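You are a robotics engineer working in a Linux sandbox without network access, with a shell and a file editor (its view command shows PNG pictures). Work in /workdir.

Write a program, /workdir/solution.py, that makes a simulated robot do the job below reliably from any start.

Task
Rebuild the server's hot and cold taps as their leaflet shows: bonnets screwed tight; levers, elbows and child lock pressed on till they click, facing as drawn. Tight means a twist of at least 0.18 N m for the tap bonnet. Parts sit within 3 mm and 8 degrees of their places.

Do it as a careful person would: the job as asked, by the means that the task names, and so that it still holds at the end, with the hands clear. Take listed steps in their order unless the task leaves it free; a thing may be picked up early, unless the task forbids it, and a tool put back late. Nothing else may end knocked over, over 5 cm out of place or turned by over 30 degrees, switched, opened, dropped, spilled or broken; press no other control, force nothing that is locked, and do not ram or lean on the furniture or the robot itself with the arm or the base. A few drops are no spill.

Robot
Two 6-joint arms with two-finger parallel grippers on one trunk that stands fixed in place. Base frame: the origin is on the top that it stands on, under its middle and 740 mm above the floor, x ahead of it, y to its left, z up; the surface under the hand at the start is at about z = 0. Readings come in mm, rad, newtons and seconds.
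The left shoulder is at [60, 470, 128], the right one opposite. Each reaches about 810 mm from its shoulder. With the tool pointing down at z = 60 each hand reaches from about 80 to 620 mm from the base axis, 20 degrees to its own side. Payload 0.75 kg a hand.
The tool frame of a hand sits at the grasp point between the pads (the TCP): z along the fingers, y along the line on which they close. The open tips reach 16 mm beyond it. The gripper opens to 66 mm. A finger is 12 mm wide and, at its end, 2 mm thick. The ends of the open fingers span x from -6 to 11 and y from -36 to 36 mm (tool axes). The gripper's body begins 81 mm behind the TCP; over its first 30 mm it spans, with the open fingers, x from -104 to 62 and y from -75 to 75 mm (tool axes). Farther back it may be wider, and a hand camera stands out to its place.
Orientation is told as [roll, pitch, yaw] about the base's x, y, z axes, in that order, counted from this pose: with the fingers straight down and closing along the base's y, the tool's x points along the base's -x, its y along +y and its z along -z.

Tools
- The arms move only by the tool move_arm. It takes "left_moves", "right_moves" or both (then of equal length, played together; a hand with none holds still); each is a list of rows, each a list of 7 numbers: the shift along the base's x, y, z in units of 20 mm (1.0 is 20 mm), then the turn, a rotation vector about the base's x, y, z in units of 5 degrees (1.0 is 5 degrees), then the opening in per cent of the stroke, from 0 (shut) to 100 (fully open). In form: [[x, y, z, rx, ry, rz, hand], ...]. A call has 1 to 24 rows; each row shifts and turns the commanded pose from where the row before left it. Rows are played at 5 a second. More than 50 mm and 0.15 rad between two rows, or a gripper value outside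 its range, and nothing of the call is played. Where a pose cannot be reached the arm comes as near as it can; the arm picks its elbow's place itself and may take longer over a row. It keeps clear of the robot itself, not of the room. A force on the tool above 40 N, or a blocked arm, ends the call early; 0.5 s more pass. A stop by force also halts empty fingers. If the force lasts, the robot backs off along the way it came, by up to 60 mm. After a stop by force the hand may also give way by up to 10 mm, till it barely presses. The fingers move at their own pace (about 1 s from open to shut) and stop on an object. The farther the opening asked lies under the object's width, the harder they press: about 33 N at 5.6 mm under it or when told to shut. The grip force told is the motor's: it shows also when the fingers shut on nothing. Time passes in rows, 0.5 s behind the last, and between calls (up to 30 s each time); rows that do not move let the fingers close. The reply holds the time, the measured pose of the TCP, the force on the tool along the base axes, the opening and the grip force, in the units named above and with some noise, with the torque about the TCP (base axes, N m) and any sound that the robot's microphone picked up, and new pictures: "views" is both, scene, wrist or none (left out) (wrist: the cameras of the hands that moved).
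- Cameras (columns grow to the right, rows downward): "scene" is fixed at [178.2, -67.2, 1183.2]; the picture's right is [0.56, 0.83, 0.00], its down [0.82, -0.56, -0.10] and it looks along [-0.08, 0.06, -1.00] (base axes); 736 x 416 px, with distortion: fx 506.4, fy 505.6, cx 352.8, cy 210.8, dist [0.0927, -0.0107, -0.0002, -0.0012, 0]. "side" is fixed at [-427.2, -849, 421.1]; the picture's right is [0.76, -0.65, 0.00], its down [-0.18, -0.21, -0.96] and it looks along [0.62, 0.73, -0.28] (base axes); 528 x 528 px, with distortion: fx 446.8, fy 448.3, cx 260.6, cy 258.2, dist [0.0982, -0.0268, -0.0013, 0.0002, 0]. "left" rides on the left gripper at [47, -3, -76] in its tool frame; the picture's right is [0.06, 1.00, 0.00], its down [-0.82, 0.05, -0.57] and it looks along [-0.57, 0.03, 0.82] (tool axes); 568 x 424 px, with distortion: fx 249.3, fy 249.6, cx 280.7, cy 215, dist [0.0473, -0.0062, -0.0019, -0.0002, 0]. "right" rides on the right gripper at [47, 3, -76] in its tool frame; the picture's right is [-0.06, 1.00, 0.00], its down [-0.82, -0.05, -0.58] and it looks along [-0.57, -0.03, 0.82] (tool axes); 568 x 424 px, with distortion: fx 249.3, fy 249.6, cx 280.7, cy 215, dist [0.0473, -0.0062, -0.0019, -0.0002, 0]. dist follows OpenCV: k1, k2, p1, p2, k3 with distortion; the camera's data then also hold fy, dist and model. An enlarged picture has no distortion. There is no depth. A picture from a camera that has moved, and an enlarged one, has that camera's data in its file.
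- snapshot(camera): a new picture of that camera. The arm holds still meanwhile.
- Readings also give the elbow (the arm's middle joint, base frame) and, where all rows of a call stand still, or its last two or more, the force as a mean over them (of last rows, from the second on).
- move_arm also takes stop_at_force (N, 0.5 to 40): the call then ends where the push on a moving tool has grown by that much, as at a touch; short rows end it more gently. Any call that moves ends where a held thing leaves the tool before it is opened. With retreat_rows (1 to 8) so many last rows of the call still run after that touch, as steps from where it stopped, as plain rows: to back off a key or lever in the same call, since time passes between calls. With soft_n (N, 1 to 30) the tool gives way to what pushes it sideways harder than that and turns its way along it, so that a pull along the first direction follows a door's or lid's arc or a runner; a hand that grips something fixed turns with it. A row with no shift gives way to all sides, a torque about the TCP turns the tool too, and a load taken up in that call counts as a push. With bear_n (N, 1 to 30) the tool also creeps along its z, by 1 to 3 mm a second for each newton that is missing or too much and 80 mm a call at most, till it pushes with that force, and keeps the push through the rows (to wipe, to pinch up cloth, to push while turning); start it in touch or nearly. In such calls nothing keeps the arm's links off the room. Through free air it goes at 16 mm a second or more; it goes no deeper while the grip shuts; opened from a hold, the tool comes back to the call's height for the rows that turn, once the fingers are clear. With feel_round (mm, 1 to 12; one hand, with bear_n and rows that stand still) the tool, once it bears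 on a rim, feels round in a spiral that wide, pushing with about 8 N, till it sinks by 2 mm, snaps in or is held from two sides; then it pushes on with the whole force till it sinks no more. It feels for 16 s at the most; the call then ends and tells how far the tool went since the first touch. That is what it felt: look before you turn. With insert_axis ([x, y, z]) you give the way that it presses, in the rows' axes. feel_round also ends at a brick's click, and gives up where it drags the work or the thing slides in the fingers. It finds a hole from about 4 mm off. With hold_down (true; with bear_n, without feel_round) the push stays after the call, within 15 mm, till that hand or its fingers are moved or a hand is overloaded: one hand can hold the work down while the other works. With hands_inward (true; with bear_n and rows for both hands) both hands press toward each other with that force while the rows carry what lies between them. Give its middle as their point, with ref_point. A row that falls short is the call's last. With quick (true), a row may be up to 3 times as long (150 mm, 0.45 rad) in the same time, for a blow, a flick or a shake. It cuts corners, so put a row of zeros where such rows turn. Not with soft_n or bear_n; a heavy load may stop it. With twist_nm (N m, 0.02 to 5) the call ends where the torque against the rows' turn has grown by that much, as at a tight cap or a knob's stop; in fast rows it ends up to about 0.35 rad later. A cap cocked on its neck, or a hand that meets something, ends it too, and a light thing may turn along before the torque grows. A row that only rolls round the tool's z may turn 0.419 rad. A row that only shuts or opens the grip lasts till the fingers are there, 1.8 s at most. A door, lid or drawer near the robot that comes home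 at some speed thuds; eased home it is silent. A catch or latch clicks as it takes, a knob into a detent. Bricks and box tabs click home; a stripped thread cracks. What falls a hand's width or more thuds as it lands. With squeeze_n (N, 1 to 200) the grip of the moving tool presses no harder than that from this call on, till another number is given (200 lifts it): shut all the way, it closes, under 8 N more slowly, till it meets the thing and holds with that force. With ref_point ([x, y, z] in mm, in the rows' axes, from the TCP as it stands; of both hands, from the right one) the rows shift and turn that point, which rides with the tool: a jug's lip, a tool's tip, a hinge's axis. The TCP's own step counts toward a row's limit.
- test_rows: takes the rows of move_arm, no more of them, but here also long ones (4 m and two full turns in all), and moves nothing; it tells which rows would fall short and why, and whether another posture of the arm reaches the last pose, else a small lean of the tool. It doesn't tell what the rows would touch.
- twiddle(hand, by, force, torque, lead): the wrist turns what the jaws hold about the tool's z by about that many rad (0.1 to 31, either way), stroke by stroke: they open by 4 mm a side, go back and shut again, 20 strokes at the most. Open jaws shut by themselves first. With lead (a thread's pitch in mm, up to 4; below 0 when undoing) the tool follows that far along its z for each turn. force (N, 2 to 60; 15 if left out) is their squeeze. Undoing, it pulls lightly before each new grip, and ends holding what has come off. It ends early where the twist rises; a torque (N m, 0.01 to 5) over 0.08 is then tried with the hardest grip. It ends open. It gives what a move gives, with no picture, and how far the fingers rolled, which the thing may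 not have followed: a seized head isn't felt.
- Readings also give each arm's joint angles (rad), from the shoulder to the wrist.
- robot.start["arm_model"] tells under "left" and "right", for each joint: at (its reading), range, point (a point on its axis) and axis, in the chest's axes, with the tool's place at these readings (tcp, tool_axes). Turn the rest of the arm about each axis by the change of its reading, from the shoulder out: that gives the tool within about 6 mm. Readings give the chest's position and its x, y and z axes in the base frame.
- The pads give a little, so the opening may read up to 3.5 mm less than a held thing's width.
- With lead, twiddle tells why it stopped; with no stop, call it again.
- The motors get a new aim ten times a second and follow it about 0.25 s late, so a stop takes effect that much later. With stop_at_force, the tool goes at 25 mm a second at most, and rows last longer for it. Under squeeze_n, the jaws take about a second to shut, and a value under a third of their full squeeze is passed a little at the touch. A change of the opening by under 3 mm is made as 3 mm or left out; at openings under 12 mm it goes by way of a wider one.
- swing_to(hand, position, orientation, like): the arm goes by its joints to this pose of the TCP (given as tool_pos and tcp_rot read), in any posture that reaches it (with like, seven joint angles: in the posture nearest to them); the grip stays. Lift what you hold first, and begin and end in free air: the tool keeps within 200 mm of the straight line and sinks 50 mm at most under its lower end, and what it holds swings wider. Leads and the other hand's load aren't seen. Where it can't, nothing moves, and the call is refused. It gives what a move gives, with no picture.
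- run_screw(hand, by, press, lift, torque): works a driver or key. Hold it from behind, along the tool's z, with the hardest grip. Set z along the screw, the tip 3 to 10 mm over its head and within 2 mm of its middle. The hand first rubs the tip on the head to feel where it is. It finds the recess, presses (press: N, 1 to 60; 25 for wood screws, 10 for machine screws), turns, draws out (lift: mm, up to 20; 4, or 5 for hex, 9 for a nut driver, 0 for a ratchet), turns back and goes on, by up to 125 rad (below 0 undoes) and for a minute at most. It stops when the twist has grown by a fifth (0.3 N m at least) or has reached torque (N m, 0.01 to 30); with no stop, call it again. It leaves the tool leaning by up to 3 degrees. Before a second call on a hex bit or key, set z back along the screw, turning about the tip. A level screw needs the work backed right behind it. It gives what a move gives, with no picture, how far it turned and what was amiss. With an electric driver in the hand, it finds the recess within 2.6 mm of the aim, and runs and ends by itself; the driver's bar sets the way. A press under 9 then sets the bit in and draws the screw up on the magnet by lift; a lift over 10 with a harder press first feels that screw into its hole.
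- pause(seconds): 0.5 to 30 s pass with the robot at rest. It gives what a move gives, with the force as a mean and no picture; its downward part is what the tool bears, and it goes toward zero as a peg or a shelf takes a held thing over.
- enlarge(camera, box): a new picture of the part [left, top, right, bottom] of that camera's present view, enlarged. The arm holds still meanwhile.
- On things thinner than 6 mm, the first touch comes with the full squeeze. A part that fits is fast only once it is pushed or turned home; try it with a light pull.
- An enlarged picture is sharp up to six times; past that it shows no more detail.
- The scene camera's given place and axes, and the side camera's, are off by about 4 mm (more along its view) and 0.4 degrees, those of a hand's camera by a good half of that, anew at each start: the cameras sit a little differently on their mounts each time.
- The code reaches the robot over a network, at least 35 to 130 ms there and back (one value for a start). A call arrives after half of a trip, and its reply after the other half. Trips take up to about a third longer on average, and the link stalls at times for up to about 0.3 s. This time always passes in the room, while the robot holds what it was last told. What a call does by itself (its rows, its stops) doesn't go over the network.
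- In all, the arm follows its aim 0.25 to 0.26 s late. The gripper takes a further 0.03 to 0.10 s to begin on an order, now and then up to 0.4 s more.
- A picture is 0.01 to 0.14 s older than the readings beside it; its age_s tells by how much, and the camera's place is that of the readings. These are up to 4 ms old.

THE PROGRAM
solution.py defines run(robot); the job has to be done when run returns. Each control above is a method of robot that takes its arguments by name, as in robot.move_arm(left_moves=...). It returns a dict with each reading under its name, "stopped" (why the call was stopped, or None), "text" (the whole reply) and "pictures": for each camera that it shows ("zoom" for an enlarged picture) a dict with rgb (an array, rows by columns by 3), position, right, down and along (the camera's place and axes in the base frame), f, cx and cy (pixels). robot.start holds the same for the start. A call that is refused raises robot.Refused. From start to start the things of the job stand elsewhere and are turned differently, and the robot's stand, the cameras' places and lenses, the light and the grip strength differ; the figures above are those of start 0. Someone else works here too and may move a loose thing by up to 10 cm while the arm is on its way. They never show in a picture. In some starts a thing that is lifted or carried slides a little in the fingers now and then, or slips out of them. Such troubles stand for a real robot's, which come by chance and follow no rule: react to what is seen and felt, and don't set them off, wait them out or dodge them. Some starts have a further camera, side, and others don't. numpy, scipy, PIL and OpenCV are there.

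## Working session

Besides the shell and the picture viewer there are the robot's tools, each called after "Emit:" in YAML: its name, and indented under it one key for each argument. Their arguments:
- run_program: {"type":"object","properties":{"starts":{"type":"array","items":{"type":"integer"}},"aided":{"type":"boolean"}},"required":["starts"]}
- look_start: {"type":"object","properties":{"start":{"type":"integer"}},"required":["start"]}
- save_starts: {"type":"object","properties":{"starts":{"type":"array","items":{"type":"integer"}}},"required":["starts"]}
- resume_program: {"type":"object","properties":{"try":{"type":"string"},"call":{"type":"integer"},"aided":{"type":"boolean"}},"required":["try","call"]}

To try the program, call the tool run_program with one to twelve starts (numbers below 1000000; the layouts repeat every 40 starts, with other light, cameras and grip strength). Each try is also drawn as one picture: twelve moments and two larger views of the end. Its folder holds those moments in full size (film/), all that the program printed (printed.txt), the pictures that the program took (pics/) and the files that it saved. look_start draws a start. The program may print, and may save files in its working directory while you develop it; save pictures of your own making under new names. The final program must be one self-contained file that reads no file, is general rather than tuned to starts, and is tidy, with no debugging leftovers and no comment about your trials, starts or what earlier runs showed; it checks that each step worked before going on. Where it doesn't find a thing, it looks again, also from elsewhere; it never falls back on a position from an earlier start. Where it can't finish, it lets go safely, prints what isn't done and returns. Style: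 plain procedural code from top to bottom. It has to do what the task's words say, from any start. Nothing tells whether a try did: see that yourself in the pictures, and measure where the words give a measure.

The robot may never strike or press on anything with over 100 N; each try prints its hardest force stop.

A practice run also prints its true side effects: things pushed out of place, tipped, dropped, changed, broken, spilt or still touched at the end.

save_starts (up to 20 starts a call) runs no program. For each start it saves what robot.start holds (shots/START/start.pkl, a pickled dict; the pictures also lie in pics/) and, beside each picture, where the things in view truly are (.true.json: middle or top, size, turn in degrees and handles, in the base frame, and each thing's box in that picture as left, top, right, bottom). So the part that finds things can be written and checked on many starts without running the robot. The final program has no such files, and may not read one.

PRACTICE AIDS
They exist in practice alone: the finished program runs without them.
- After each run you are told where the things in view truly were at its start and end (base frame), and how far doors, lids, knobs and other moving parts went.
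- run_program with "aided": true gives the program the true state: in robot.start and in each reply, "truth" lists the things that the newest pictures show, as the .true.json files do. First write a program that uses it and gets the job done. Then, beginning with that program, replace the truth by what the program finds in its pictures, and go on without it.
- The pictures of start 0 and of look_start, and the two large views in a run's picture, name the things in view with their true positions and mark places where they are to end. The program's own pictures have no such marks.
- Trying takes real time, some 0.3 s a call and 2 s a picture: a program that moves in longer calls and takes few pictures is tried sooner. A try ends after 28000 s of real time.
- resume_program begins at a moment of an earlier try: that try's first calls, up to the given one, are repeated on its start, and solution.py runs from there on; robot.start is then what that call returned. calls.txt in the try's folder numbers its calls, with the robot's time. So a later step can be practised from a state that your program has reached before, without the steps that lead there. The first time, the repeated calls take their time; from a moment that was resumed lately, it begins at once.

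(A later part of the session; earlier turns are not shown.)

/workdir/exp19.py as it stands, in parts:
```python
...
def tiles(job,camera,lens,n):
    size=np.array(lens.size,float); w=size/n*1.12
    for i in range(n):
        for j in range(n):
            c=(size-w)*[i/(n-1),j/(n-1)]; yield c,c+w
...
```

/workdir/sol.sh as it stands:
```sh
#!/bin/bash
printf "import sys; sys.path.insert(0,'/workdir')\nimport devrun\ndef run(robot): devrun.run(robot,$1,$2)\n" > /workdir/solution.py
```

Emit:
run_program:
  starts: [2000,2001,2002,2003,2004,2005,2006,2007,2008,2009,2010,2011]
  aided: false

```text
start 2000: the program ran to its end; ended at 1468 s after 928 calls; force stops 0; side effects: none; picture: runs/075_start2000/film.png
truly, at the start (base frame, mm): valve cup middle [96.0, 118.0, 10.0], turned -171.0 degrees; valve stem middle [361.0, 198.0, 26.0], turned 149.0 degrees; valve spring middle [339.0, 261.0, 8.0], turned 134.0 degrees; sealing ring middle [232.0, 350.0, 21.0], turned -78.0 degrees; valve cup middle [100.0, -5.0, 10.0], turned 144.0 degrees; valve stem middle [191.0, -127.0, 26.0], turned -122.0 degrees; valve spring middle [279.0, 195.0, 8.0], turned -139.0 degrees; sealing ring middle [286.0, -285.0, 21.0], turned -69.0 degrees; tap bonnet middle [28.0, 94.0, 12.0], turned 93.0 degrees; red tap lever middle [6.0, -300.0, 13.0], turned -27.0 degrees; inlet elbow middle [350.0, 362.0, 8.0], turned -113.0 degrees; tap bonnet middle [121.0, -113.0, 12.0], turned -75.0 degrees; blue tap lever middle [45.0, 306.0, 10.0], turned -4.0 degrees; inlet elbow middle [22.0, -90.0, 8.0], turned 131.0 degrees; child lock button middle [121.0, 62.0, 7.0], turned 55.0 degrees; tap parts block middle [269.0, -240.0, 10.0], turned -69.0 degrees
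truly, at the end (base frame, mm): valve cup middle [192.0, 88.0, 60.0], turned -137.0 degrees; valve stem middle [192.0, 88.0, 82.0], turned 116.0 degrees; valve spring middle [191.0, 88.0, 81.0], turned 78.0 degrees; sealing ring middle [193.0, 87.0, 69.0], turned -91.0 degrees; valve cup middle [192.0, -8.0, 60.0], turned 122.0 degrees; valve stem middle [192.0, -8.0, 82.0], turned -121.0 degrees; valve spring middle [191.0, -7.0, 81.0], turned -173.0 degrees; sealing ring middle [192.0, -8.0, 69.0], turned -36.0 degrees; tap bonnet middle [192.0, 88.0, 83.0], turned 78.0 degrees; red tap lever middle [172.0, 88.0, 108.0], turned -91.0 degrees; inlet elbow middle [264.0, -8.0, 78.0], turned -93.0 degrees; tap bonnet middle [192.0, -8.0, 83.0], turned -85.0 degrees; blue tap lever middle [172.0, -7.0, 104.0], turned -91.0 degrees; inlet elbow middle [264.0, 88.0, 78.0], turned -90.0 degrees; child lock button middle [192.0, 88.0, 121.0], turned 135.0 degrees; tap parts block middle [242.0, 303.0, 10.0], turned -78.0 degrees
Both taps are rebuilt.

start 2001: the program ran to its end; ended at 1627 s after 1032 calls; force stops 0; side effects: none; picture: runs/075_start2001/film.png
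truly, at the start (base frame, mm): valve cup middle [84.0, 4.0, 10.0], turned -63.0 degrees; valve stem middle [80.0, 223.0, 26.0], turned 177.0 degrees; valve spring middle [272.0, 344.0, 8.0], turned -104.0 degrees; sealing ring middle [313.0, 256.0, 21.0], turned -113.0 degrees; valve cup middle [60.0, -257.0, 10.0], turned 123.0 degrees; valve stem middle [155.0, -33.0, 26.0], turned -91.0 degrees; valve spring middle [390.0, 34.0, 8.0], turned -84.0 degrees; sealing ring middle [314.0, -270.0, 21.0], turned -86.0 degrees; tap bonnet middle [101.0, -141.0, 12.0], turned -90.0 degrees; red tap lever middle [233.0, -227.0, 13.0], turned -35.0 degrees; inlet elbow middle [403.0, 186.0, 8.0], turned -8.0 degrees; tap bonnet middle [384.0, -244.0, 12.0], turned 160.0 degrees; blue tap lever middle [135.0, 173.0, 10.0], turned -129.0 degrees; inlet elbow middle [120.0, -295.0, 8.0], turned 172.0 degrees; child lock button middle [191.0, -377.0, 7.0], turned 14.0 degrees; tap parts block middle [294.0, 212.0, 10.0], turned -113.0 degrees
truly, at the end (base frame, mm): valve cup middle [242.0, 38.0, 60.0], turned -90.0 degrees; valve stem middle [242.0, 38.0, 82.0], turned -157.0 degrees; valve spring middle [242.0, 39.0, 81.0], turned -144.0 degrees; sealing ring middle [242.0, 37.0, 69.0], turned -124.0 degrees; valve cup middle [242.0, -58.0, 60.0], turned 82.0 degrees; valve stem middle [242.0, -58.0, 82.0], turned -104.0 degrees; valve spring middle [242.0, -57.0, 81.0], turned -63.0 degrees; sealing ring middle [242.0, -58.0, 69.0], turned -39.0 degrees; tap bonnet middle [242.0, -58.0, 83.0], turned -121.0 degrees; red tap lever middle [222.0, 38.0, 108.0], turned -90.0 degrees; inlet elbow middle [314.0, 38.0, 78.0], turned -90.0 degrees; tap bonnet middle [242.0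, 38.0, 83.0], turned -176.0 degrees; blue tap lever middle [221.0, -58.0, 104.0], turned -90.0 degrees; inlet elbow middle [314.0, -58.0, 78.0], turned -91.0 degrees; child lock button middle [242.0, 38.0, 121.0], turned 25.0 degrees; tap parts block middle [311.0, -222.0, 10.0], turned -86.0 degrees
Both taps are rebuilt.

start 2002: the program ran to its end; ended at 1354 s after 906 calls; force stops 0; side effects: none; picture: runs/075_start2002/film.png
truly, at the start (base frame, mm): valve cup middle [137.0, 130.0, 10.0], turned 4.0 degrees; valve stem middle [160.0, 291.0, 26.0], turned -81.0 degrees; valve spring middle [181.0, -32.0, 8.0], turned 55.0 degrees; sealing ring middle [354.0, 258.0, 21.0], turned -84.0 degrees; valve cup middle [426.0, -113.0, 10.0], turned -108.0 degrees; valve stem middle [506.0, -328.0, 26.0], turned 81.0 degrees; valve spring middle [351.0, -428.0, 8.0], turned 40.0 degrees; sealing ring middle [330.0, -284.0, 21.0], turned -102.0 degrees; tap bonnet middle [121.0, -7.0, 12.0], turned 119.0 degrees; red tap lever middle [167.0, -314.0, 13.0], turned -178.0 degrees; inlet elbow middle [379.0, 409.0, 8.0], turned 174.0 degrees; tap bonnet middle [453.0, 108.0, 12.0], turned 33.0 degrees; blue tap lever middle [181.0, -130.0, 10.0], turned -35.0 degrees; inlet elbow middle [439.0, -47.0, 8.0], turned 140.0 degrees; child lock button middle [239.0, -346.0, 7.0], turned -19.0 degrees; tap parts block middle [359.0, 211.0, 10.0], turned -84.0 degrees
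truly, at the end (base frame, mm): valve cup middle [292.0, 38.0, 60.0], turned 7.0 degrees; valve stem middle [292.0, 38.0, 82.0], turned -78.0 degrees; valve spring middle [292.0, 39.0, 81.0], turned 53.0 degrees; sealing ring middle [292.0, 38.0, 69.0], turned -99.0 degrees; valve cup middle [291.0, -58.0, 60.0], turned -93.0 degrees; valve stem middle [291.0, -58.0, 82.0], turned 131.0 degrees; valve spring middle [291.0, -58.0, 81.0], turned 81.0 degrees; sealing ring middle [292.0, -58.0, 69.0], turned -57.0 degrees; tap bonnet middle [292.0, -58.0, 83.0], turned 133.0 degrees; red tap lever middle [271.0, 38.0, 108.0], turned -91.0 degrees; inlet elbow middle [364.0, 38.0, 78.0], turned -89.0 degrees; tap bonnet middle [292.0, 38.0, 83.0], turned -156.0 degrees; blue tap lever middle [272.0, -59.0, 104.0], turned -88.0 degrees; inlet elbow middle [364.0, -58.0, 78.0], turned -89.0 degrees; child lock button middle [292.0, 38.0, 121.0], turned -4.0 degrees; tap parts block middle [340.0, -237.0, 10.0], turned -102.0 degrees
Both taps are rebuilt.

start 2003: the program ran to its end; ended at 1486 s after 979 calls; force stops 0; side effects: none; picture: runs/075_start2003/film.png
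truly, at the start (base frame, mm): valve cup middle [86.0, 312.0, 10.0], turned 78.0 degrees; valve stem middle [387.0, -87.0, 26.0], turned 92.0 degrees; valve spring middle [78.0, 120.0, 8.0], turned 3.0 degrees; sealing ring middle [386.0, 354.0, 21.0], turned -97.0 degrees; valve cup middle [218.0, -123.0, 10.0], turned 130.0 degrees; valve stem middle [237.0, -182.0, 26.0], turned -75.0 degrees; valve spring middle [431.0, 10.0, 8.0], turned -178.0 degrees; sealing ring middle [356.0, -236.0, 21.0], turned -95.0 degrees; tap bonnet middle [184.0, -55.0, 12.0], turned -10.0 degrees; red tap lever middle [444.0, -102.0, 13.0], turned 20.0 degrees; inlet elbow middle [160.0, 315.0, 8.0], turned -19.0 degrees; tap bonnet middle [170.0, 10.0, 12.0], turned -131.0 degrees; blue tap lever middle [254.0, 212.0, 10.0], turned -122.0 degrees; inlet elbow middle [181.0, -202.0, 8.0], turned 64.0 degrees; child lock button middle [463.0, -211.0, 7.0], turned 153.0 degrees; tap parts block middle [380.0, 307.0, 10.0], turned -97.0 degrees
truly, at the end (base frame, mm): valve cup middle [292.0, 88.0, 60.0], turned 109.0 degrees; valve stem middle [292.0, 88.0, 82.0], turned 121.0 degrees; valve spring middle [292.0, -7.0, 81.0], turned 35.0 degrees; sealing ring middle [292.0, 89.0, 69.0], turned -125.0 degrees; valve cup middle [292.0, -8.0, 60.0], turned 131.0 degrees; valve stem middle [292.0, -8.0, 82.0], turned -73.0 degrees; valve spring middle [293.0, 88.0, 81.0], turned 168.0 degrees; sealing ring middle [292.0, -7.0, 69.0], turned -92.0 degrees; tap bonnet middle [292.0, -8.0, 83.0], turned -24.0 degrees; red tap lever middle [272.0, 89.0, 108.0], turned -92.0 degrees; inlet elbow middle [364.0, 88.0, 78.0], turned -90.0 degrees; tap bonnet middle [292.0, 88.0, 83.0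], turned -133.0 degrees; blue tap lever middle [272.0, -8.0, 104.0], turned -89.0 degrees; inlet elbow middle [364.0, -8.0, 78.0], turned -89.0 degrees; child lock button middle [292.0, 88.0, 121.0], turned -178.0 degrees; tap parts block middle [380.0, 307.0, 10.0], turned -97.0 degrees
Both taps are rebuilt.

start 2004: the program ran to its end; ended at 1495 s after 952 calls; force stops 0; side effects: none; picture: runs/075_start2004/film.png
truly, at the start (base frame, mm): valve cup middle [261.0, 472.0, 10.0], turned 94.0 degrees; valve stem middle [305.0, -2.0, 30.0], turned 51.0 degrees; valve spring middle [388.0, 302.0, 8.0], turned 78.0 degrees; sealing ring middle [317.0, 389.0, 21.0], turned -84.0 degrees; valve cup middle [381.0, 97.0, 10.0], turned -81.0 degrees; valve stem middle [196.0, -155.0, 26.0], turned 70.0 degrees; valve spring middle [132.0, 126.0, 8.0], turned 4.0 degrees; sealing ring middle [267.0, -215.0, 21.0], turned -115.0 degrees; tap bonnet middle [115.0, 198.0, 12.0], turned 4.0 degrees; red tap lever middle [184.0, -54.0, 13.0], turned 78.0 degrees; inlet elbow middle [89.0, 94.0, 8.0], turned 177.0 degrees; tap bonnet middle [137.0, -288.0, 12.0], turned -3.0 degrees; blue tap lever middle [375.0, 155.0, 10.0], turned 84.0 degrees; inlet elbow middle [60.0, -156.0, 8.0], turned 38.0 degrees; child lock button middle [102.0, -82.0, 7.0], turned 135.0 degrees; tap parts block middle [322.0, 341.0, 10.0], turned -84.0 degrees
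truly, at the end (base frame, mm): valve cup middle [242.0, 42.0, 60.0], turned 35.0 degrees; valve spring middle [242.0, 41.0, 81.0], turned 41.0 degrees; sealing ring middle [242.0, 138.0, 69.0], turned -114.0 degrees; valve cup middle [242.0, 139.0, 60.0], turned -92.0 degrees; valve stem middle [241.0, 42.0, 82.0], turned 85.0 degrees; valve spring middle [242.0, 138.0, 81.0], turned -3.0 degrees; sealing ring middle [243.0, 42.0, 69.0], turned -27.0 degrees; tap bonnet middle [242.0, 138.0, 83.0], turned -41.0 degrees; red tap lever middle [221.0, 138.0, 108.0], turned -90.0 degrees; inlet elbow middle [314.0, 138.0, 78.0], turned -90.0 degrees; tap bonnet middle [242.0, 42.0, 83.0], turned 27.0 degrees; blue tap lever middle [221.0, 42.0, 104.0], turned -90.0 degrees; inlet elbow middle [314.0, 42.0, 78.0], turned -91.0 degrees; child lock button middle [242.0, 138.0, 121.0], turned 167.0 degrees; tap parts block middle [322.0, 340.0, 10.0], turned -84.0 degrees
Both taps are rebuilt.

start 2005: the program ran to its end; ended at 1503 s after 979 calls; force stops 0; side effects: none; picture: runs/075_start2005/film.png
truly, at the start (base frame, mm): valve cup middle [148.0, 176.0, 10.0], turned -145.0 degrees; valve stem middle [322.0, 75.0, 30.0], turned 115.0 degrees; valve spring middle [90.0, 285.0, 8.0], turned -24.0 degrees; sealing ring middle [303.0, 292.0, 21.0], turned -74.0 degrees; valve cup middle [293.0, -393.0, 10.0], turned 130.0 degrees; valve stem middle [514.0, -319.0, 26.0], turned 155.0 degrees; valve spring middle [331.0, 137.0, 8.0], turned 43.0 degrees; sealing ring middle [312.0, -335.0, 21.0], turned -88.0 degrees; tap bonnet middle [431.0, -75.0, 12.0], turned 164.0 degrees; red tap lever middle [74.0, -172.0, 13.0], turned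 37.0 degrees; inlet elbow middle [462.0, 145.0, 8.0], turned 61.0 degrees; tap bonnet middle [151.0, -34.0, 12.0], turned 113.0 degrees; blue tap lever middle [189.0, 108.0, 10.0], turned -141.0 degrees; inlet elbow middle [443.0, -302.0, 8.0], turned 69.0 degrees; child lock button middle [164.0, 36.0, 7.0], turned -87.0 degrees; tap parts block middle [316.0, 245.0, 10.0], turned -74.0 degrees
truly, at the end (base frame, mm): valve cup middle [291.0, 38.0, 60.0], turned -128.0 degrees; valve stem middle [291.0, 38.0, 82.0], turned 64.0 degrees; valve spring middle [291.0, 39.0, 81.0], turned 11.0 degrees; sealing ring middle [292.0, 38.0, 69.0], turned -90.0 degrees; valve cup middle [292.0, -58.0, 60.0], turned 170.0 degrees; valve stem middle [292.0, -58.0, 82.0], turned -164.0 degrees; valve spring middle [291.0, -57.0, 81.0], turned 29.0 degrees; sealing ring middle [291.0, -58.0, 69.0], turned -56.0 degrees; tap bonnet middle [292.0, -58.0, 83.0], turned 165.0 degrees; red tap lever middle [272.0, 38.0, 108.0], turned -89.0 degrees; inlet elbow middle [364.0, 38.0, 78.0], turned -89.0 degrees; tap bonnet middle [292.0, 38.0, 83.0], turned 128.0 degrees; blue tap lever middle [271.0, -58.0, 104.0], turned -89.0 degrees; inlet elbow middle [364.0, -58.0, 78.0], turned -89.0 degrees; child lock button middle [292.0, 38.0, 121.0], turned -101.0 degrees; tap parts block middle [310.0, -287.0, 10.0], turned -88.0 degrees
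Both taps are rebuilt.

start 2006: the program ran to its end; ended at 1513 s after 1019 calls; force stops 0; side effects: none; picture: runs/075_start2006/film.png
truly, at the start (base frame, mm): valve cup middle [378.0, 65.0, 10.0], turned 74.0 degrees; valve stem middle [149.0, -106.0, 26.0], turned -179.0 degrees; valve spring middle [365.0, 190.0, 8.0], turned -38.0 degrees; sealing ring middle [300.0, 284.0, 21.0], turned -116.0 degrees; valve cup middle [42.0, -147.0, 10.0], turned -127.0 degrees; valve stem middle [370.0, 133.0, 26.0], turned -46.0 degrees; valve spring middle [215.0, -389.0, 8.0], turned -117.0 degrees; sealing ring middle [217.0, -296.0, 21.0], turned -94.0 degrees; tap bonnet middle [415.0, 10.0, 12.0], turned 98.0 degrees; red tap lever middle [128.0, -203.0, 13.0], turned -116.0 degrees; inlet elbow middle [122.0, 204.0, 8.0], turned -20.0 degrees; tap bonnet middle [409.0, -358.0, 12.0], turned 129.0 degrees; blue tap lever middle [386.0, -97.0, 10.0], turned 50.0 degrees; inlet elbow middle [313.0, -164.0, 8.0], turned -12.0 degrees; child lock button middle [162.0, 6.0, 7.0], turned 80.0 degrees; tap parts block middle [221.0, -249.0, 10.0], turned -94.0 degrees
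truly, at the end (base frame, mm): valve cup middle [242.0, 38.0, 60.0], turned 38.0 degrees; valve stem middle [242.0, -58.0, 82.0], turned 165.0 degrees; valve spring middle [242.0, 38.0, 81.0], turned -51.0 degrees; sealing ring middle [242.0, 38.0, 69.0], turned -131.0 degrees; valve cup middle [242.0, -58.0, 60.0], turned -101.0 degrees; valve stem middle [242.0, 38.0, 82.0], turned -64.0 degrees; valve spring middle [242.0, -58.0, 81.0], turned -78.0 degrees; sealing ring middle [243.0, -59.0, 69.0], turned -61.0 degrees; tap bonnet middle [242.0, 38.0, 83.0], turned 95.0 degrees; red tap lever middle [222.0, 38.0, 108.0], turned -89.0 degrees; inlet elbow middle [314.0, 38.0, 78.0], turned -89.0 degrees; tap bonnet middle [242.0, -58.0, 83.0], turned 172.0 degrees; blue tap lever middle [221.0, -58.0, 104.0], turned -90.0 degrees; inlet elbow middle [314.0, -58.0, 78.0], turned -92.0 degrees; child lock button middle [242.0, 38.0, 121.0], turned 151.0 degrees; tap parts block middle [221.0, -249.0, 10.0], turned -94.0 degrees
Both taps are rebuilt.

start 2007: the program ran to its end; ended at 1339 s after 910 calls; force stops 0; side effects: none; picture: runs/075_start2007/film.png
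truly, at the start (base frame, mm): valve cup middle [66.0, 206.0, 10.0], turned 124.0 degrees; valve stem middle [314.0, 200.0, 26.0], turned -116.0 degrees; valve spring middle [209.0, 404.0, 8.0], turned -6.0 degrees; sealing ring middle [342.0, 362.0, 21.0], turned -97.0 degrees; valve cup middle [171.0, -272.0, 10.0], turned -142.0 degrees; valve stem middle [374.0, -46.0, 26.0], turned 0.0 degrees; valve spring middle [62.0, -269.0, 8.0], turned -26.0 degrees; sealing ring middle [296.0, -256.0, 21.0], turned -92.0 degrees; tap bonnet middle [108.0, 75.0, 12.0], turned -32.0 degrees; red tap lever middle [14.0, -160.0, 13.0], turned 107.0 degrees; inlet elbow middle [381.0, 142.0, 8.0], turned -23.0 degrees; tap bonnet middle [233.0, -385.0, 12.0], turned -156.0 degrees; blue tap lever middle [202.0, 316.0, 10.0], turned -126.0 degrees; inlet elbow middle [421.0, -132.0, 8.0], turned 164.0 degrees; child lock button middle [147.0, -98.0, 7.0], turned -65.0 degrees; tap parts block middle [298.0, -208.0, 10.0], turned -92.0 degrees
truly, at the end (base frame, mm): valve cup middle [242.0, 89.0, 60.0], turned 150.0 degrees; valve stem middle [242.0, 88.0, 82.0], turned -134.0 degrees; valve spring middle [243.0, 89.0, 81.0], turned -52.0 degrees; sealing ring middle [242.0, 88.0, 69.0], turned -124.0 degrees; valve cup middle [242.0, -8.0, 60.0], turned -125.0 degrees; valve stem middle [242.0, -8.0, 82.0], turned 13.0 degrees; valve spring middle [243.0, -9.0, 81.0], turned -55.0 degrees; sealing ring middle [241.0, -9.0, 69.0], turned -61.0 degrees; tap bonnet middle [242.0, 88.0, 83.0], turned -3.0 degrees; red tap lever middle [221.0, 88.0, 108.0], turned -90.0 degrees; inlet elbow middle [314.0, 88.0, 78.0], turned -91.0 degrees; tap bonnet middle [242.0, -8.0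, 83.0], turned -126.0 degrees; blue tap lever middle [222.0, -7.0, 104.0], turned -92.0 degrees; inlet elbow middle [314.0, -8.0, 78.0], turned -88.0 degrees; child lock button middle [242.0, 88.0, 121.0], turned -44.0 degrees; tap parts block middle [337.0, 314.0, 10.0], turned -97.0 degrees
Both taps are rebuilt.

start 2008: the program ran to its end; ended at 1548 s after 1009 calls; force stops 1, the hardest at 40 N; side effects: none; picture: runs/075_start2008/film.png
truly, at the start (base frame, mm): valve cup middle [219.0, -21.0, 10.0], turned 167.0 degrees; valve stem middle [92.0, -54.0, 26.0], turned -141.0 degrees; valve spring middle [464.0, 233.0, 8.0], turned 21.0 degrees; sealing ring middle [379.0, 208.0, 21.0], turned -101.0 degrees; valve cup middle [283.0, -382.0, 10.0], turned 32.0 degrees; valve stem middle [454.0, -84.0, 26.0], turned 143.0 degrees; valve spring middle [278.0, -206.0, 8.0], turned 99.0 degrees; sealing ring middle [404.0, -352.0, 21.0], turned -105.0 degrees; tap bonnet middle [222.0, -144.0, 12.0], turned -131.0 degrees; red tap lever middle [154.0, -346.0, 13.0], turned 60.0 degrees; inlet elbow middle [137.0, 99.0, 8.0], turned 63.0 degrees; tap bonnet middle [206.0, -266.0, 12.0], turned -165.0 degrees; blue tap lever middle [315.0, 350.0, 10.0], turned -35.0 degrees; inlet elbow middle [114.0, -197.0, 8.0], turned -114.0 degrees; child lock button middle [117.0, -7.0, 7.0], turned -63.0 degrees; tap parts block middle [370.0, 161.0, 10.0], turned -101.0 degrees
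truly, at the end (base frame, mm): valve cup middle [292.0, -12.0, 60.0], turned -169.0 degrees; valve stem middle [292.0, -11.0, 82.0], turned -132.0 degrees; valve spring middle [292.0, -11.0, 81.0], turned 9.0 degrees; sealing ring middle [292.0, -12.0, 69.0], turned -103.0 degrees; valve cup middle [292.0, -108.0, 60.0], turned 85.0 degrees; valve stem middle [291.0, -108.0, 82.0], turned 174.0 degrees; valve spring middle [290.0, -108.0, 81.0], turned 121.0 degrees; sealing ring middle [292.0, -109.0, 69.0], turned -48.0 degrees; tap bonnet middle [292.0, -108.0, 83.0], turned -133.0 degrees; red tap lever middle [272.0, -13.0, 108.0], turned -88.0 degrees; inlet elbow middle [364.0, -108.0, 78.0], turned -91.0 degrees; tap bonnet middle [292.0, -12.0, 83.0], turned 145.0 degrees; blue tap lever middle [271.0, -108.0, 104.0], turned -91.0 degrees; inlet elbow middle [364.0, -13.0, 78.0], turned -95.0 degrees; child lock button middle [292.0, -12.0, 121.0], turned -48.0 degrees; tap parts block middle [416.0, -305.0, 10.0], turned -105.0 degrees
Both taps are rebuilt.

start 2009: the program ran to its end; ended at 1337 s after 905 calls; force stops 0; side effects: none; picture: runs/075_start2009/film.png
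truly, at the start (base frame, mm): valve cup middle [74.0, 343.0, 10.0], turned -105.0 degrees; valve stem middle [352.0, 198.0, 26.0], turned 107.0 degrees; valve spring middle [315.0, 52.0, 8.0], turned 88.0 degrees; sealing ring middle [270.0, 299.0, 21.0], turned -104.0 degrees; valve cup middle [179.0, 167.0, 10.0], turned 150.0 degrees; valve stem middle [66.0, 37.0, 26.0], turned 77.0 degrees; valve spring middle [117.0, -240.0, 8.0], turned -131.0 degrees; sealing ring middle [237.0, -278.0, 21.0], turned -69.0 degrees; tap bonnet middle [57.0, 94.0, 12.0], turned 60.0 degrees; red tap lever middle [385.0, -284.0, 13.0], turned 12.0 degrees; inlet elbow middle [163.0, 267.0, 8.0], turned 165.0 degrees; tap bonnet middle [-11.0, -215.0, 12.0], turned 111.0 degrees; blue tap lever middle [339.0, 135.0, 10.0], turned 166.0 degrees; inlet elbow middle [66.0, -193.0, 8.0], turned 57.0 degrees; child lock button middle [124.0, 97.0, 7.0], turned 146.0 degrees; tap leaflet middle [485.0, -9.0, 133.0], turned -87.0 degrees
truly, at the end (base frame, mm): valve cup middle [192.0, 38.0, 60.0], turned -101.0 degrees; valve stem middle [192.0, 38.0, 82.0], turned 91.0 degrees; valve spring middle [193.0, 38.0, 81.0], turned 29.0 degrees; sealing ring middle [192.0, 37.0, 69.0], turned -123.0 degrees; valve cup middle [192.0, -58.0, 60.0], turned 145.0 degrees; valve stem middle [192.0, -58.0, 82.0], turned 93.0 degrees; valve spring middle [193.0, -58.0, 81.0], turned -127.0 degrees; sealing ring middle [192.0, -58.0, 69.0], turned -38.0 degrees; tap bonnet middle [192.0, 38.0, 83.0], turned 74.0 degrees; red tap lever middle [172.0, 38.0, 108.0], turned -89.0 degrees; inlet elbow middle [264.0, 38.0, 78.0], turned -90.0 degrees; tap bonnet middle [192.0, -58.0, 83.0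], turned 25.0 degrees; blue tap lever middle [171.0, -58.0, 104.0], turned -91.0 degrees; inlet elbow middle [264.0, -58.0, 78.0], turned -91.0 degrees; child lock button middle [192.0, 38.0, 121.0], turned 139.0 degrees; tap parts block middle [259.0, 252.0, 10.0], turned -104.0 degrees
Both taps are rebuilt.

start 2010: the program ran to its end; ended at 2309 s after 1278 calls; force stops 0; side effects: none; picture: runs/075_start2010/film.png
truly, at the start (base frame, mm): valve cup middle [449.0, -41.0, 10.0], turned 28.0 degrees; valve stem middle [412.0, 205.0, 26.0], turned -106.0 degrees; valve spring middle [290.0, 11.0, 12.0], turned 97.0 degrees; sealing ring middle [313.0, 255.0, 21.0], turned -94.0 degrees; valve cup middle [213.0, -24.0, 10.0], turned -90.0 degrees; valve stem middle [418.0, 51.0, 26.0], turned 81.0 degrees; valve spring middle [113.0, -324.0, 8.0], turned 80.0 degrees; sealing ring middle [409.0, -275.0, 21.0], turned -111.0 degrees; tap bonnet middle [189.0, 79.0, 12.0], turned -119.0 degrees; red tap lever middle [283.0, -268.0, 13.0], turned 49.0 degrees; inlet elbow middle [428.0, 133.0, 8.0], turned 168.0 degrees; tap bonnet middle [217.0, -440.0, 12.0], turned 104.0 degrees; blue tap lever middle [414.0, 366.0, 10.0], turned -171.0 degrees; inlet elbow middle [51.0, -149.0, 8.0], turned -12.0 degrees; child lock button middle [329.0, -438.0, 7.0], turned 167.0 degrees; tap parts block middle [426.0, -230.0, 10.0], turned -111.0 degrees
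truly, at the end (base frame, mm): valve cup middle [292.0, -108.0, 60.0], turned 41.0 degrees; valve stem middle [292.0, -108.0, 82.0], turned -151.0 degrees; valve spring middle [291.0, -11.0, 81.0], turned 111.0 degrees; sealing ring middle [292.0, -11.0, 69.0], turned -121.0 degrees; valve cup middle [292.0, -12.0, 60.0], turned -83.0 degrees; valve stem middle [292.0, -12.0, 82.0], turned 72.0 degrees; valve spring middle [291.0, -107.0, 81.0], turned 66.0 degrees; sealing ring middle [292.0, -109.0, 69.0], turned -83.0 degrees; tap bonnet middle [292.0, -12.0, 83.0], turned -105.0 degrees; red tap lever middle [271.0, -12.0, 108.0], turned -90.0 degrees; inlet elbow middle [364.0, -12.0, 78.0], turned -90.0 degrees; tap bonnet middle [292.0, -108.0, 83.0], turned 91.0 degrees; blue tap lever middle [271.0, -109.0, 104.0], turned -88.0 degrees; inlet elbow middle [364.0, -108.0, 78.0], turned -88.0 degrees; child lock button middle [292.0, -12.0, 121.0], turned -131.0 degrees; hanging peg middle [373.0, 847.0, 46.0], turned -90.0 degrees
Both taps are rebuilt.

start 2011: the program ran to its end; ended at 1441 s after 908 calls; force stops 0; side effects: none; picture: runs/075_start2011/film.png
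truly, at the start (base frame, mm): valve cup middle [251.0, -49.0, 10.0], turned 152.0 degrees; valve stem middle [235.0, -10.0, 26.0], turned -164.0 degrees; valve spring middle [257.0, -117.0, 8.0], turned 34.0 degrees; sealing ring middle [411.0, 206.0, 21.0], turned -71.0 degrees; valve cup middle [43.0, -303.0, 10.0], turned -55.0 degrees; valve stem middle [317.0, -346.0, 26.0], turned -66.0 degrees; valve spring middle [389.0, -207.0, 8.0], turned 79.0 degrees; sealing ring middle [418.0, -393.0, 21.0], turned -89.0 degrees; tap bonnet middle [330.0, 162.0, 12.0], turned -32.0 degrees; red tap lever middle [132.0, -264.0, 13.0], turned -63.0 degrees; inlet elbow middle [231.0, 38.0, 8.0], turned -124.0 degrees; tap bonnet middle [285.0, -418.0, 12.0], turned 150.0 degrees; blue tap lever middle [498.0, -37.0, 10.0], turned 125.0 degrees; inlet elbow middle [138.0, -121.0, 8.0], turned -112.0 degrees; child lock button middle [341.0, -288.0, 7.0], turned 0.0 degrees; tap parts block middle [427.0, 161.0, 10.0], turned -71.0 degrees
truly, at the end (base frame, mm): valve cup middle [342.0, -12.0, 60.0], turned 133.0 degrees; valve stem middle [342.0, -12.0, 82.0], turned 179.0 degrees; valve spring middle [342.0, -109.0, 81.0], turned 34.0 degrees; sealing ring middle [342.0, -11.0, 69.0], turned -61.0 degrees; valve cup middle [342.0, -109.0, 60.0], turned -107.0 degrees; valve stem middle [342.0, -109.0, 82.0], turned -57.0 degrees; valve spring middle [343.0, -13.0, 81.0], turned 42.0 degrees; sealing ring middle [341.0, -108.0, 69.0], turned -44.0 degrees; tap bonnet middle [342.0, -12.0, 83.0], turned -58.0 degrees; red tap lever middle [322.0, -14.0, 108.0], turned -86.0 degrees; inlet elbow middle [414.0, -12.0, 78.0], turned -92.0 degrees; tap bonnet middle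 [342.0, -108.0, 83.0], turned 180.0 degrees; blue tap lever middle [321.0, -108.0, 104.0], turned -89.0 degrees; inlet elbow middle [414.0, -108.0, 78.0], turned -90.0 degrees; child lock button middle [342.0, -12.0, 122.0], turned 30.0 degrees; tap parts block middle [417.0, -345.0, 10.0], turned -89.0 degrees
Both taps are rebuilt.
```

```bash
cd /workdir && ls runs/075_start2004 runs/075_start2004/film; ls runs/075_start2004/pics | wc -l; cat runs/075_start2004/printed.txt; head -5 runs/075_start2004/calls.txt; grep -c . runs/075_start2004/calls.txt
```

```text
runs/075_start2004:
calls.txt
film
film.png
pics
printed.txt
solution.py

runs/075_start2004/film:
00_0s.png
01_43s.png
02_90s.png
03_149s.png
04_240s.png
05_371s.png
06_512s.png
07_672s.png
08_831s.png
09_1024s.png
10_1275s.png
11_1495s.png
388
Both taps are rebuilt.
1 1.1 s swing_to
2 3.3 s move_arm
3 4.2 s swing_to
4 6.2 s move_arm
5 6.2 s snapshot
952
```

View /workdir/runs/075_start2004/film.png

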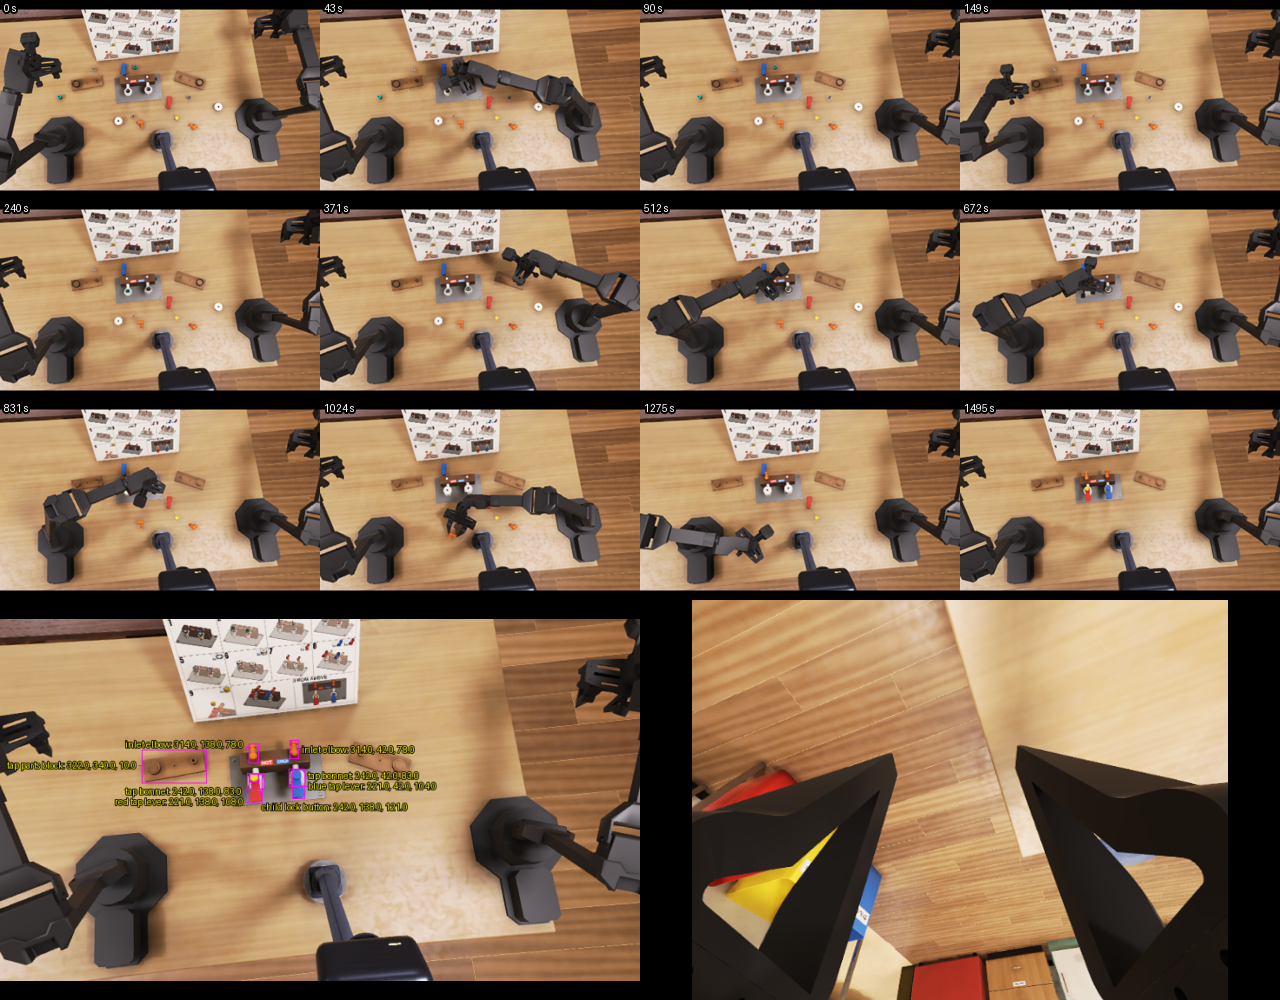

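```bash
cd /workdir && ls runs/075_start2004/pics | grep png | tail -75 | tr '\n' ' '; cat > t118.py <<'EOF'
import sys,glob,cv2,numpy as np
run,a,b,step=sys.argv[1],int(sys.argv[2]),int(sys.argv[3]),int(sys.argv[4])
fs=sorted(glob.glob('runs/%s/pics/*.png'%run))[a:b:step]; tiles=[]
for f in fs:
    im=cv2.resize(cv2.imread(f),(280,210)); cv2.putText(im,f.split('/')[-1][:-4],(2,14),0,0.5,(0,255,255),1); tiles.append(im)
while len(tiles)%5: tiles.append(0*tiles[0])
cv2.imwrite('tmp/a.png',np.vstack([np.hstack(tiles[i:i+5]) for i in range(0,len(tiles),5)]))
EOF
./py t118.py 075_start2004 -30 -10 1
```

```text
551_zoom.png 559_zoom.png 566_zoom.png 582_zoom.png 585_zoom.png 588_zoom.png 601_zoom.png 605_zoom.png 618_zoom.png 622_zoom.png 632_zoom.png 635_zoom.png 646_zoom.png 649_zoom.png 687_zoom.png 690_zoom.png 692_zoom.png 698_zoom.png 701_zoom.png 714_zoom.png 717_zoom.png 719_zoom.png 727_zoom.png 730_zoom.png 741_zoom.png 744_zoom.png 746_zoom.png 751_zoom.png 755_zoom.png 758_zoom.png 770_zoom.png 773_zoom.png 781_zoom.png 787_zoom.png 790_zoom.png 792_zoom.png 800_zoom.png 803_zoom.png 817_zoom.png 820_zoom.png 822_zoom.png 828_zoom.png 832_zoom.png 842_zoom.png 846_zoom.png 848_zoom.png 855_zoom.png 858_zoom.png 861_zoom.png 874_zoom.png 877_zoom.png 885_zoom.png 888_zoom.png 891_zoom.png 893_zoom.png 901_zoom.png 905_zoom.png 907_zoom.png 918_zoom.png 921_zoom.png 929_zoom.png 932_zoom.png 935_zoom.png 937_zoom.png 943_zoom.png 947_zoom.png 949_zoom.png 958_zoom.png 961_zoom.png 971_zoom.png 974_zoom.png 976_zoom.png 986_zoom.png 989_zoom.png 991_zoom.png 
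```

View /workdir/tmp/a.png

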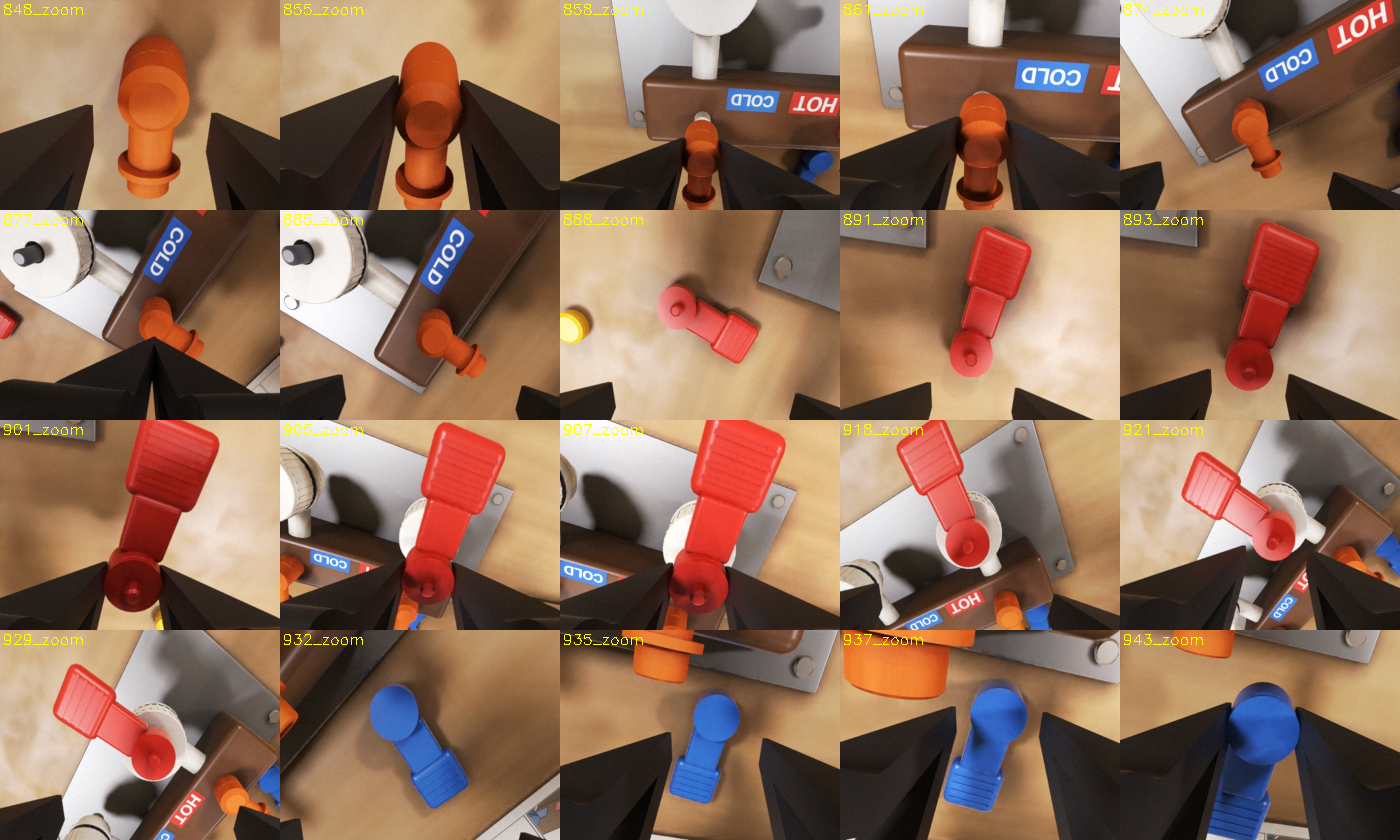

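```bash
cd /workdir && ./py t118.py 075_start2004 -84 -44 2
```

```text
(no output)
```

View /workdir/tmp/a.png

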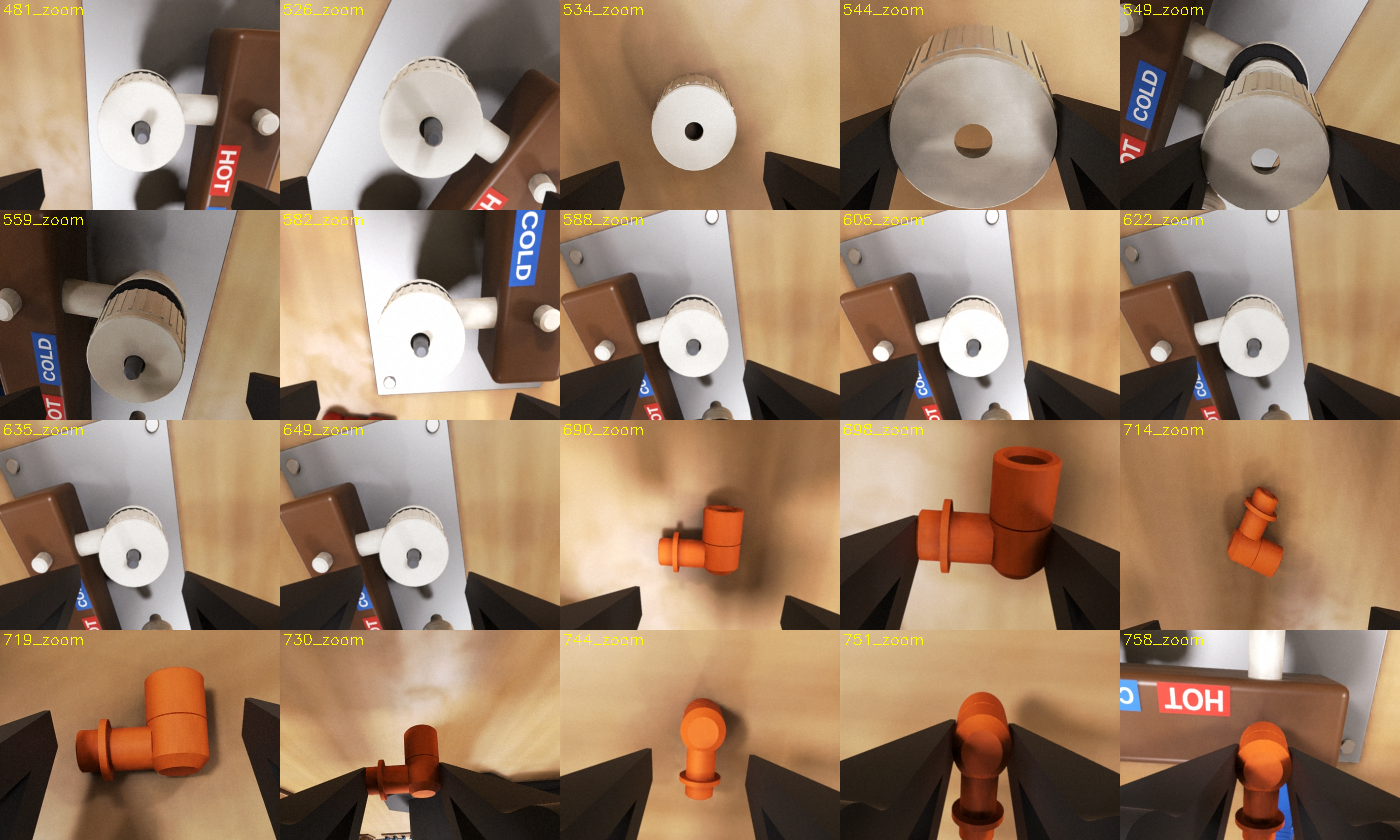

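```bash
cd /workdir && ./sol.sh None None
```

```text
(no output)
```

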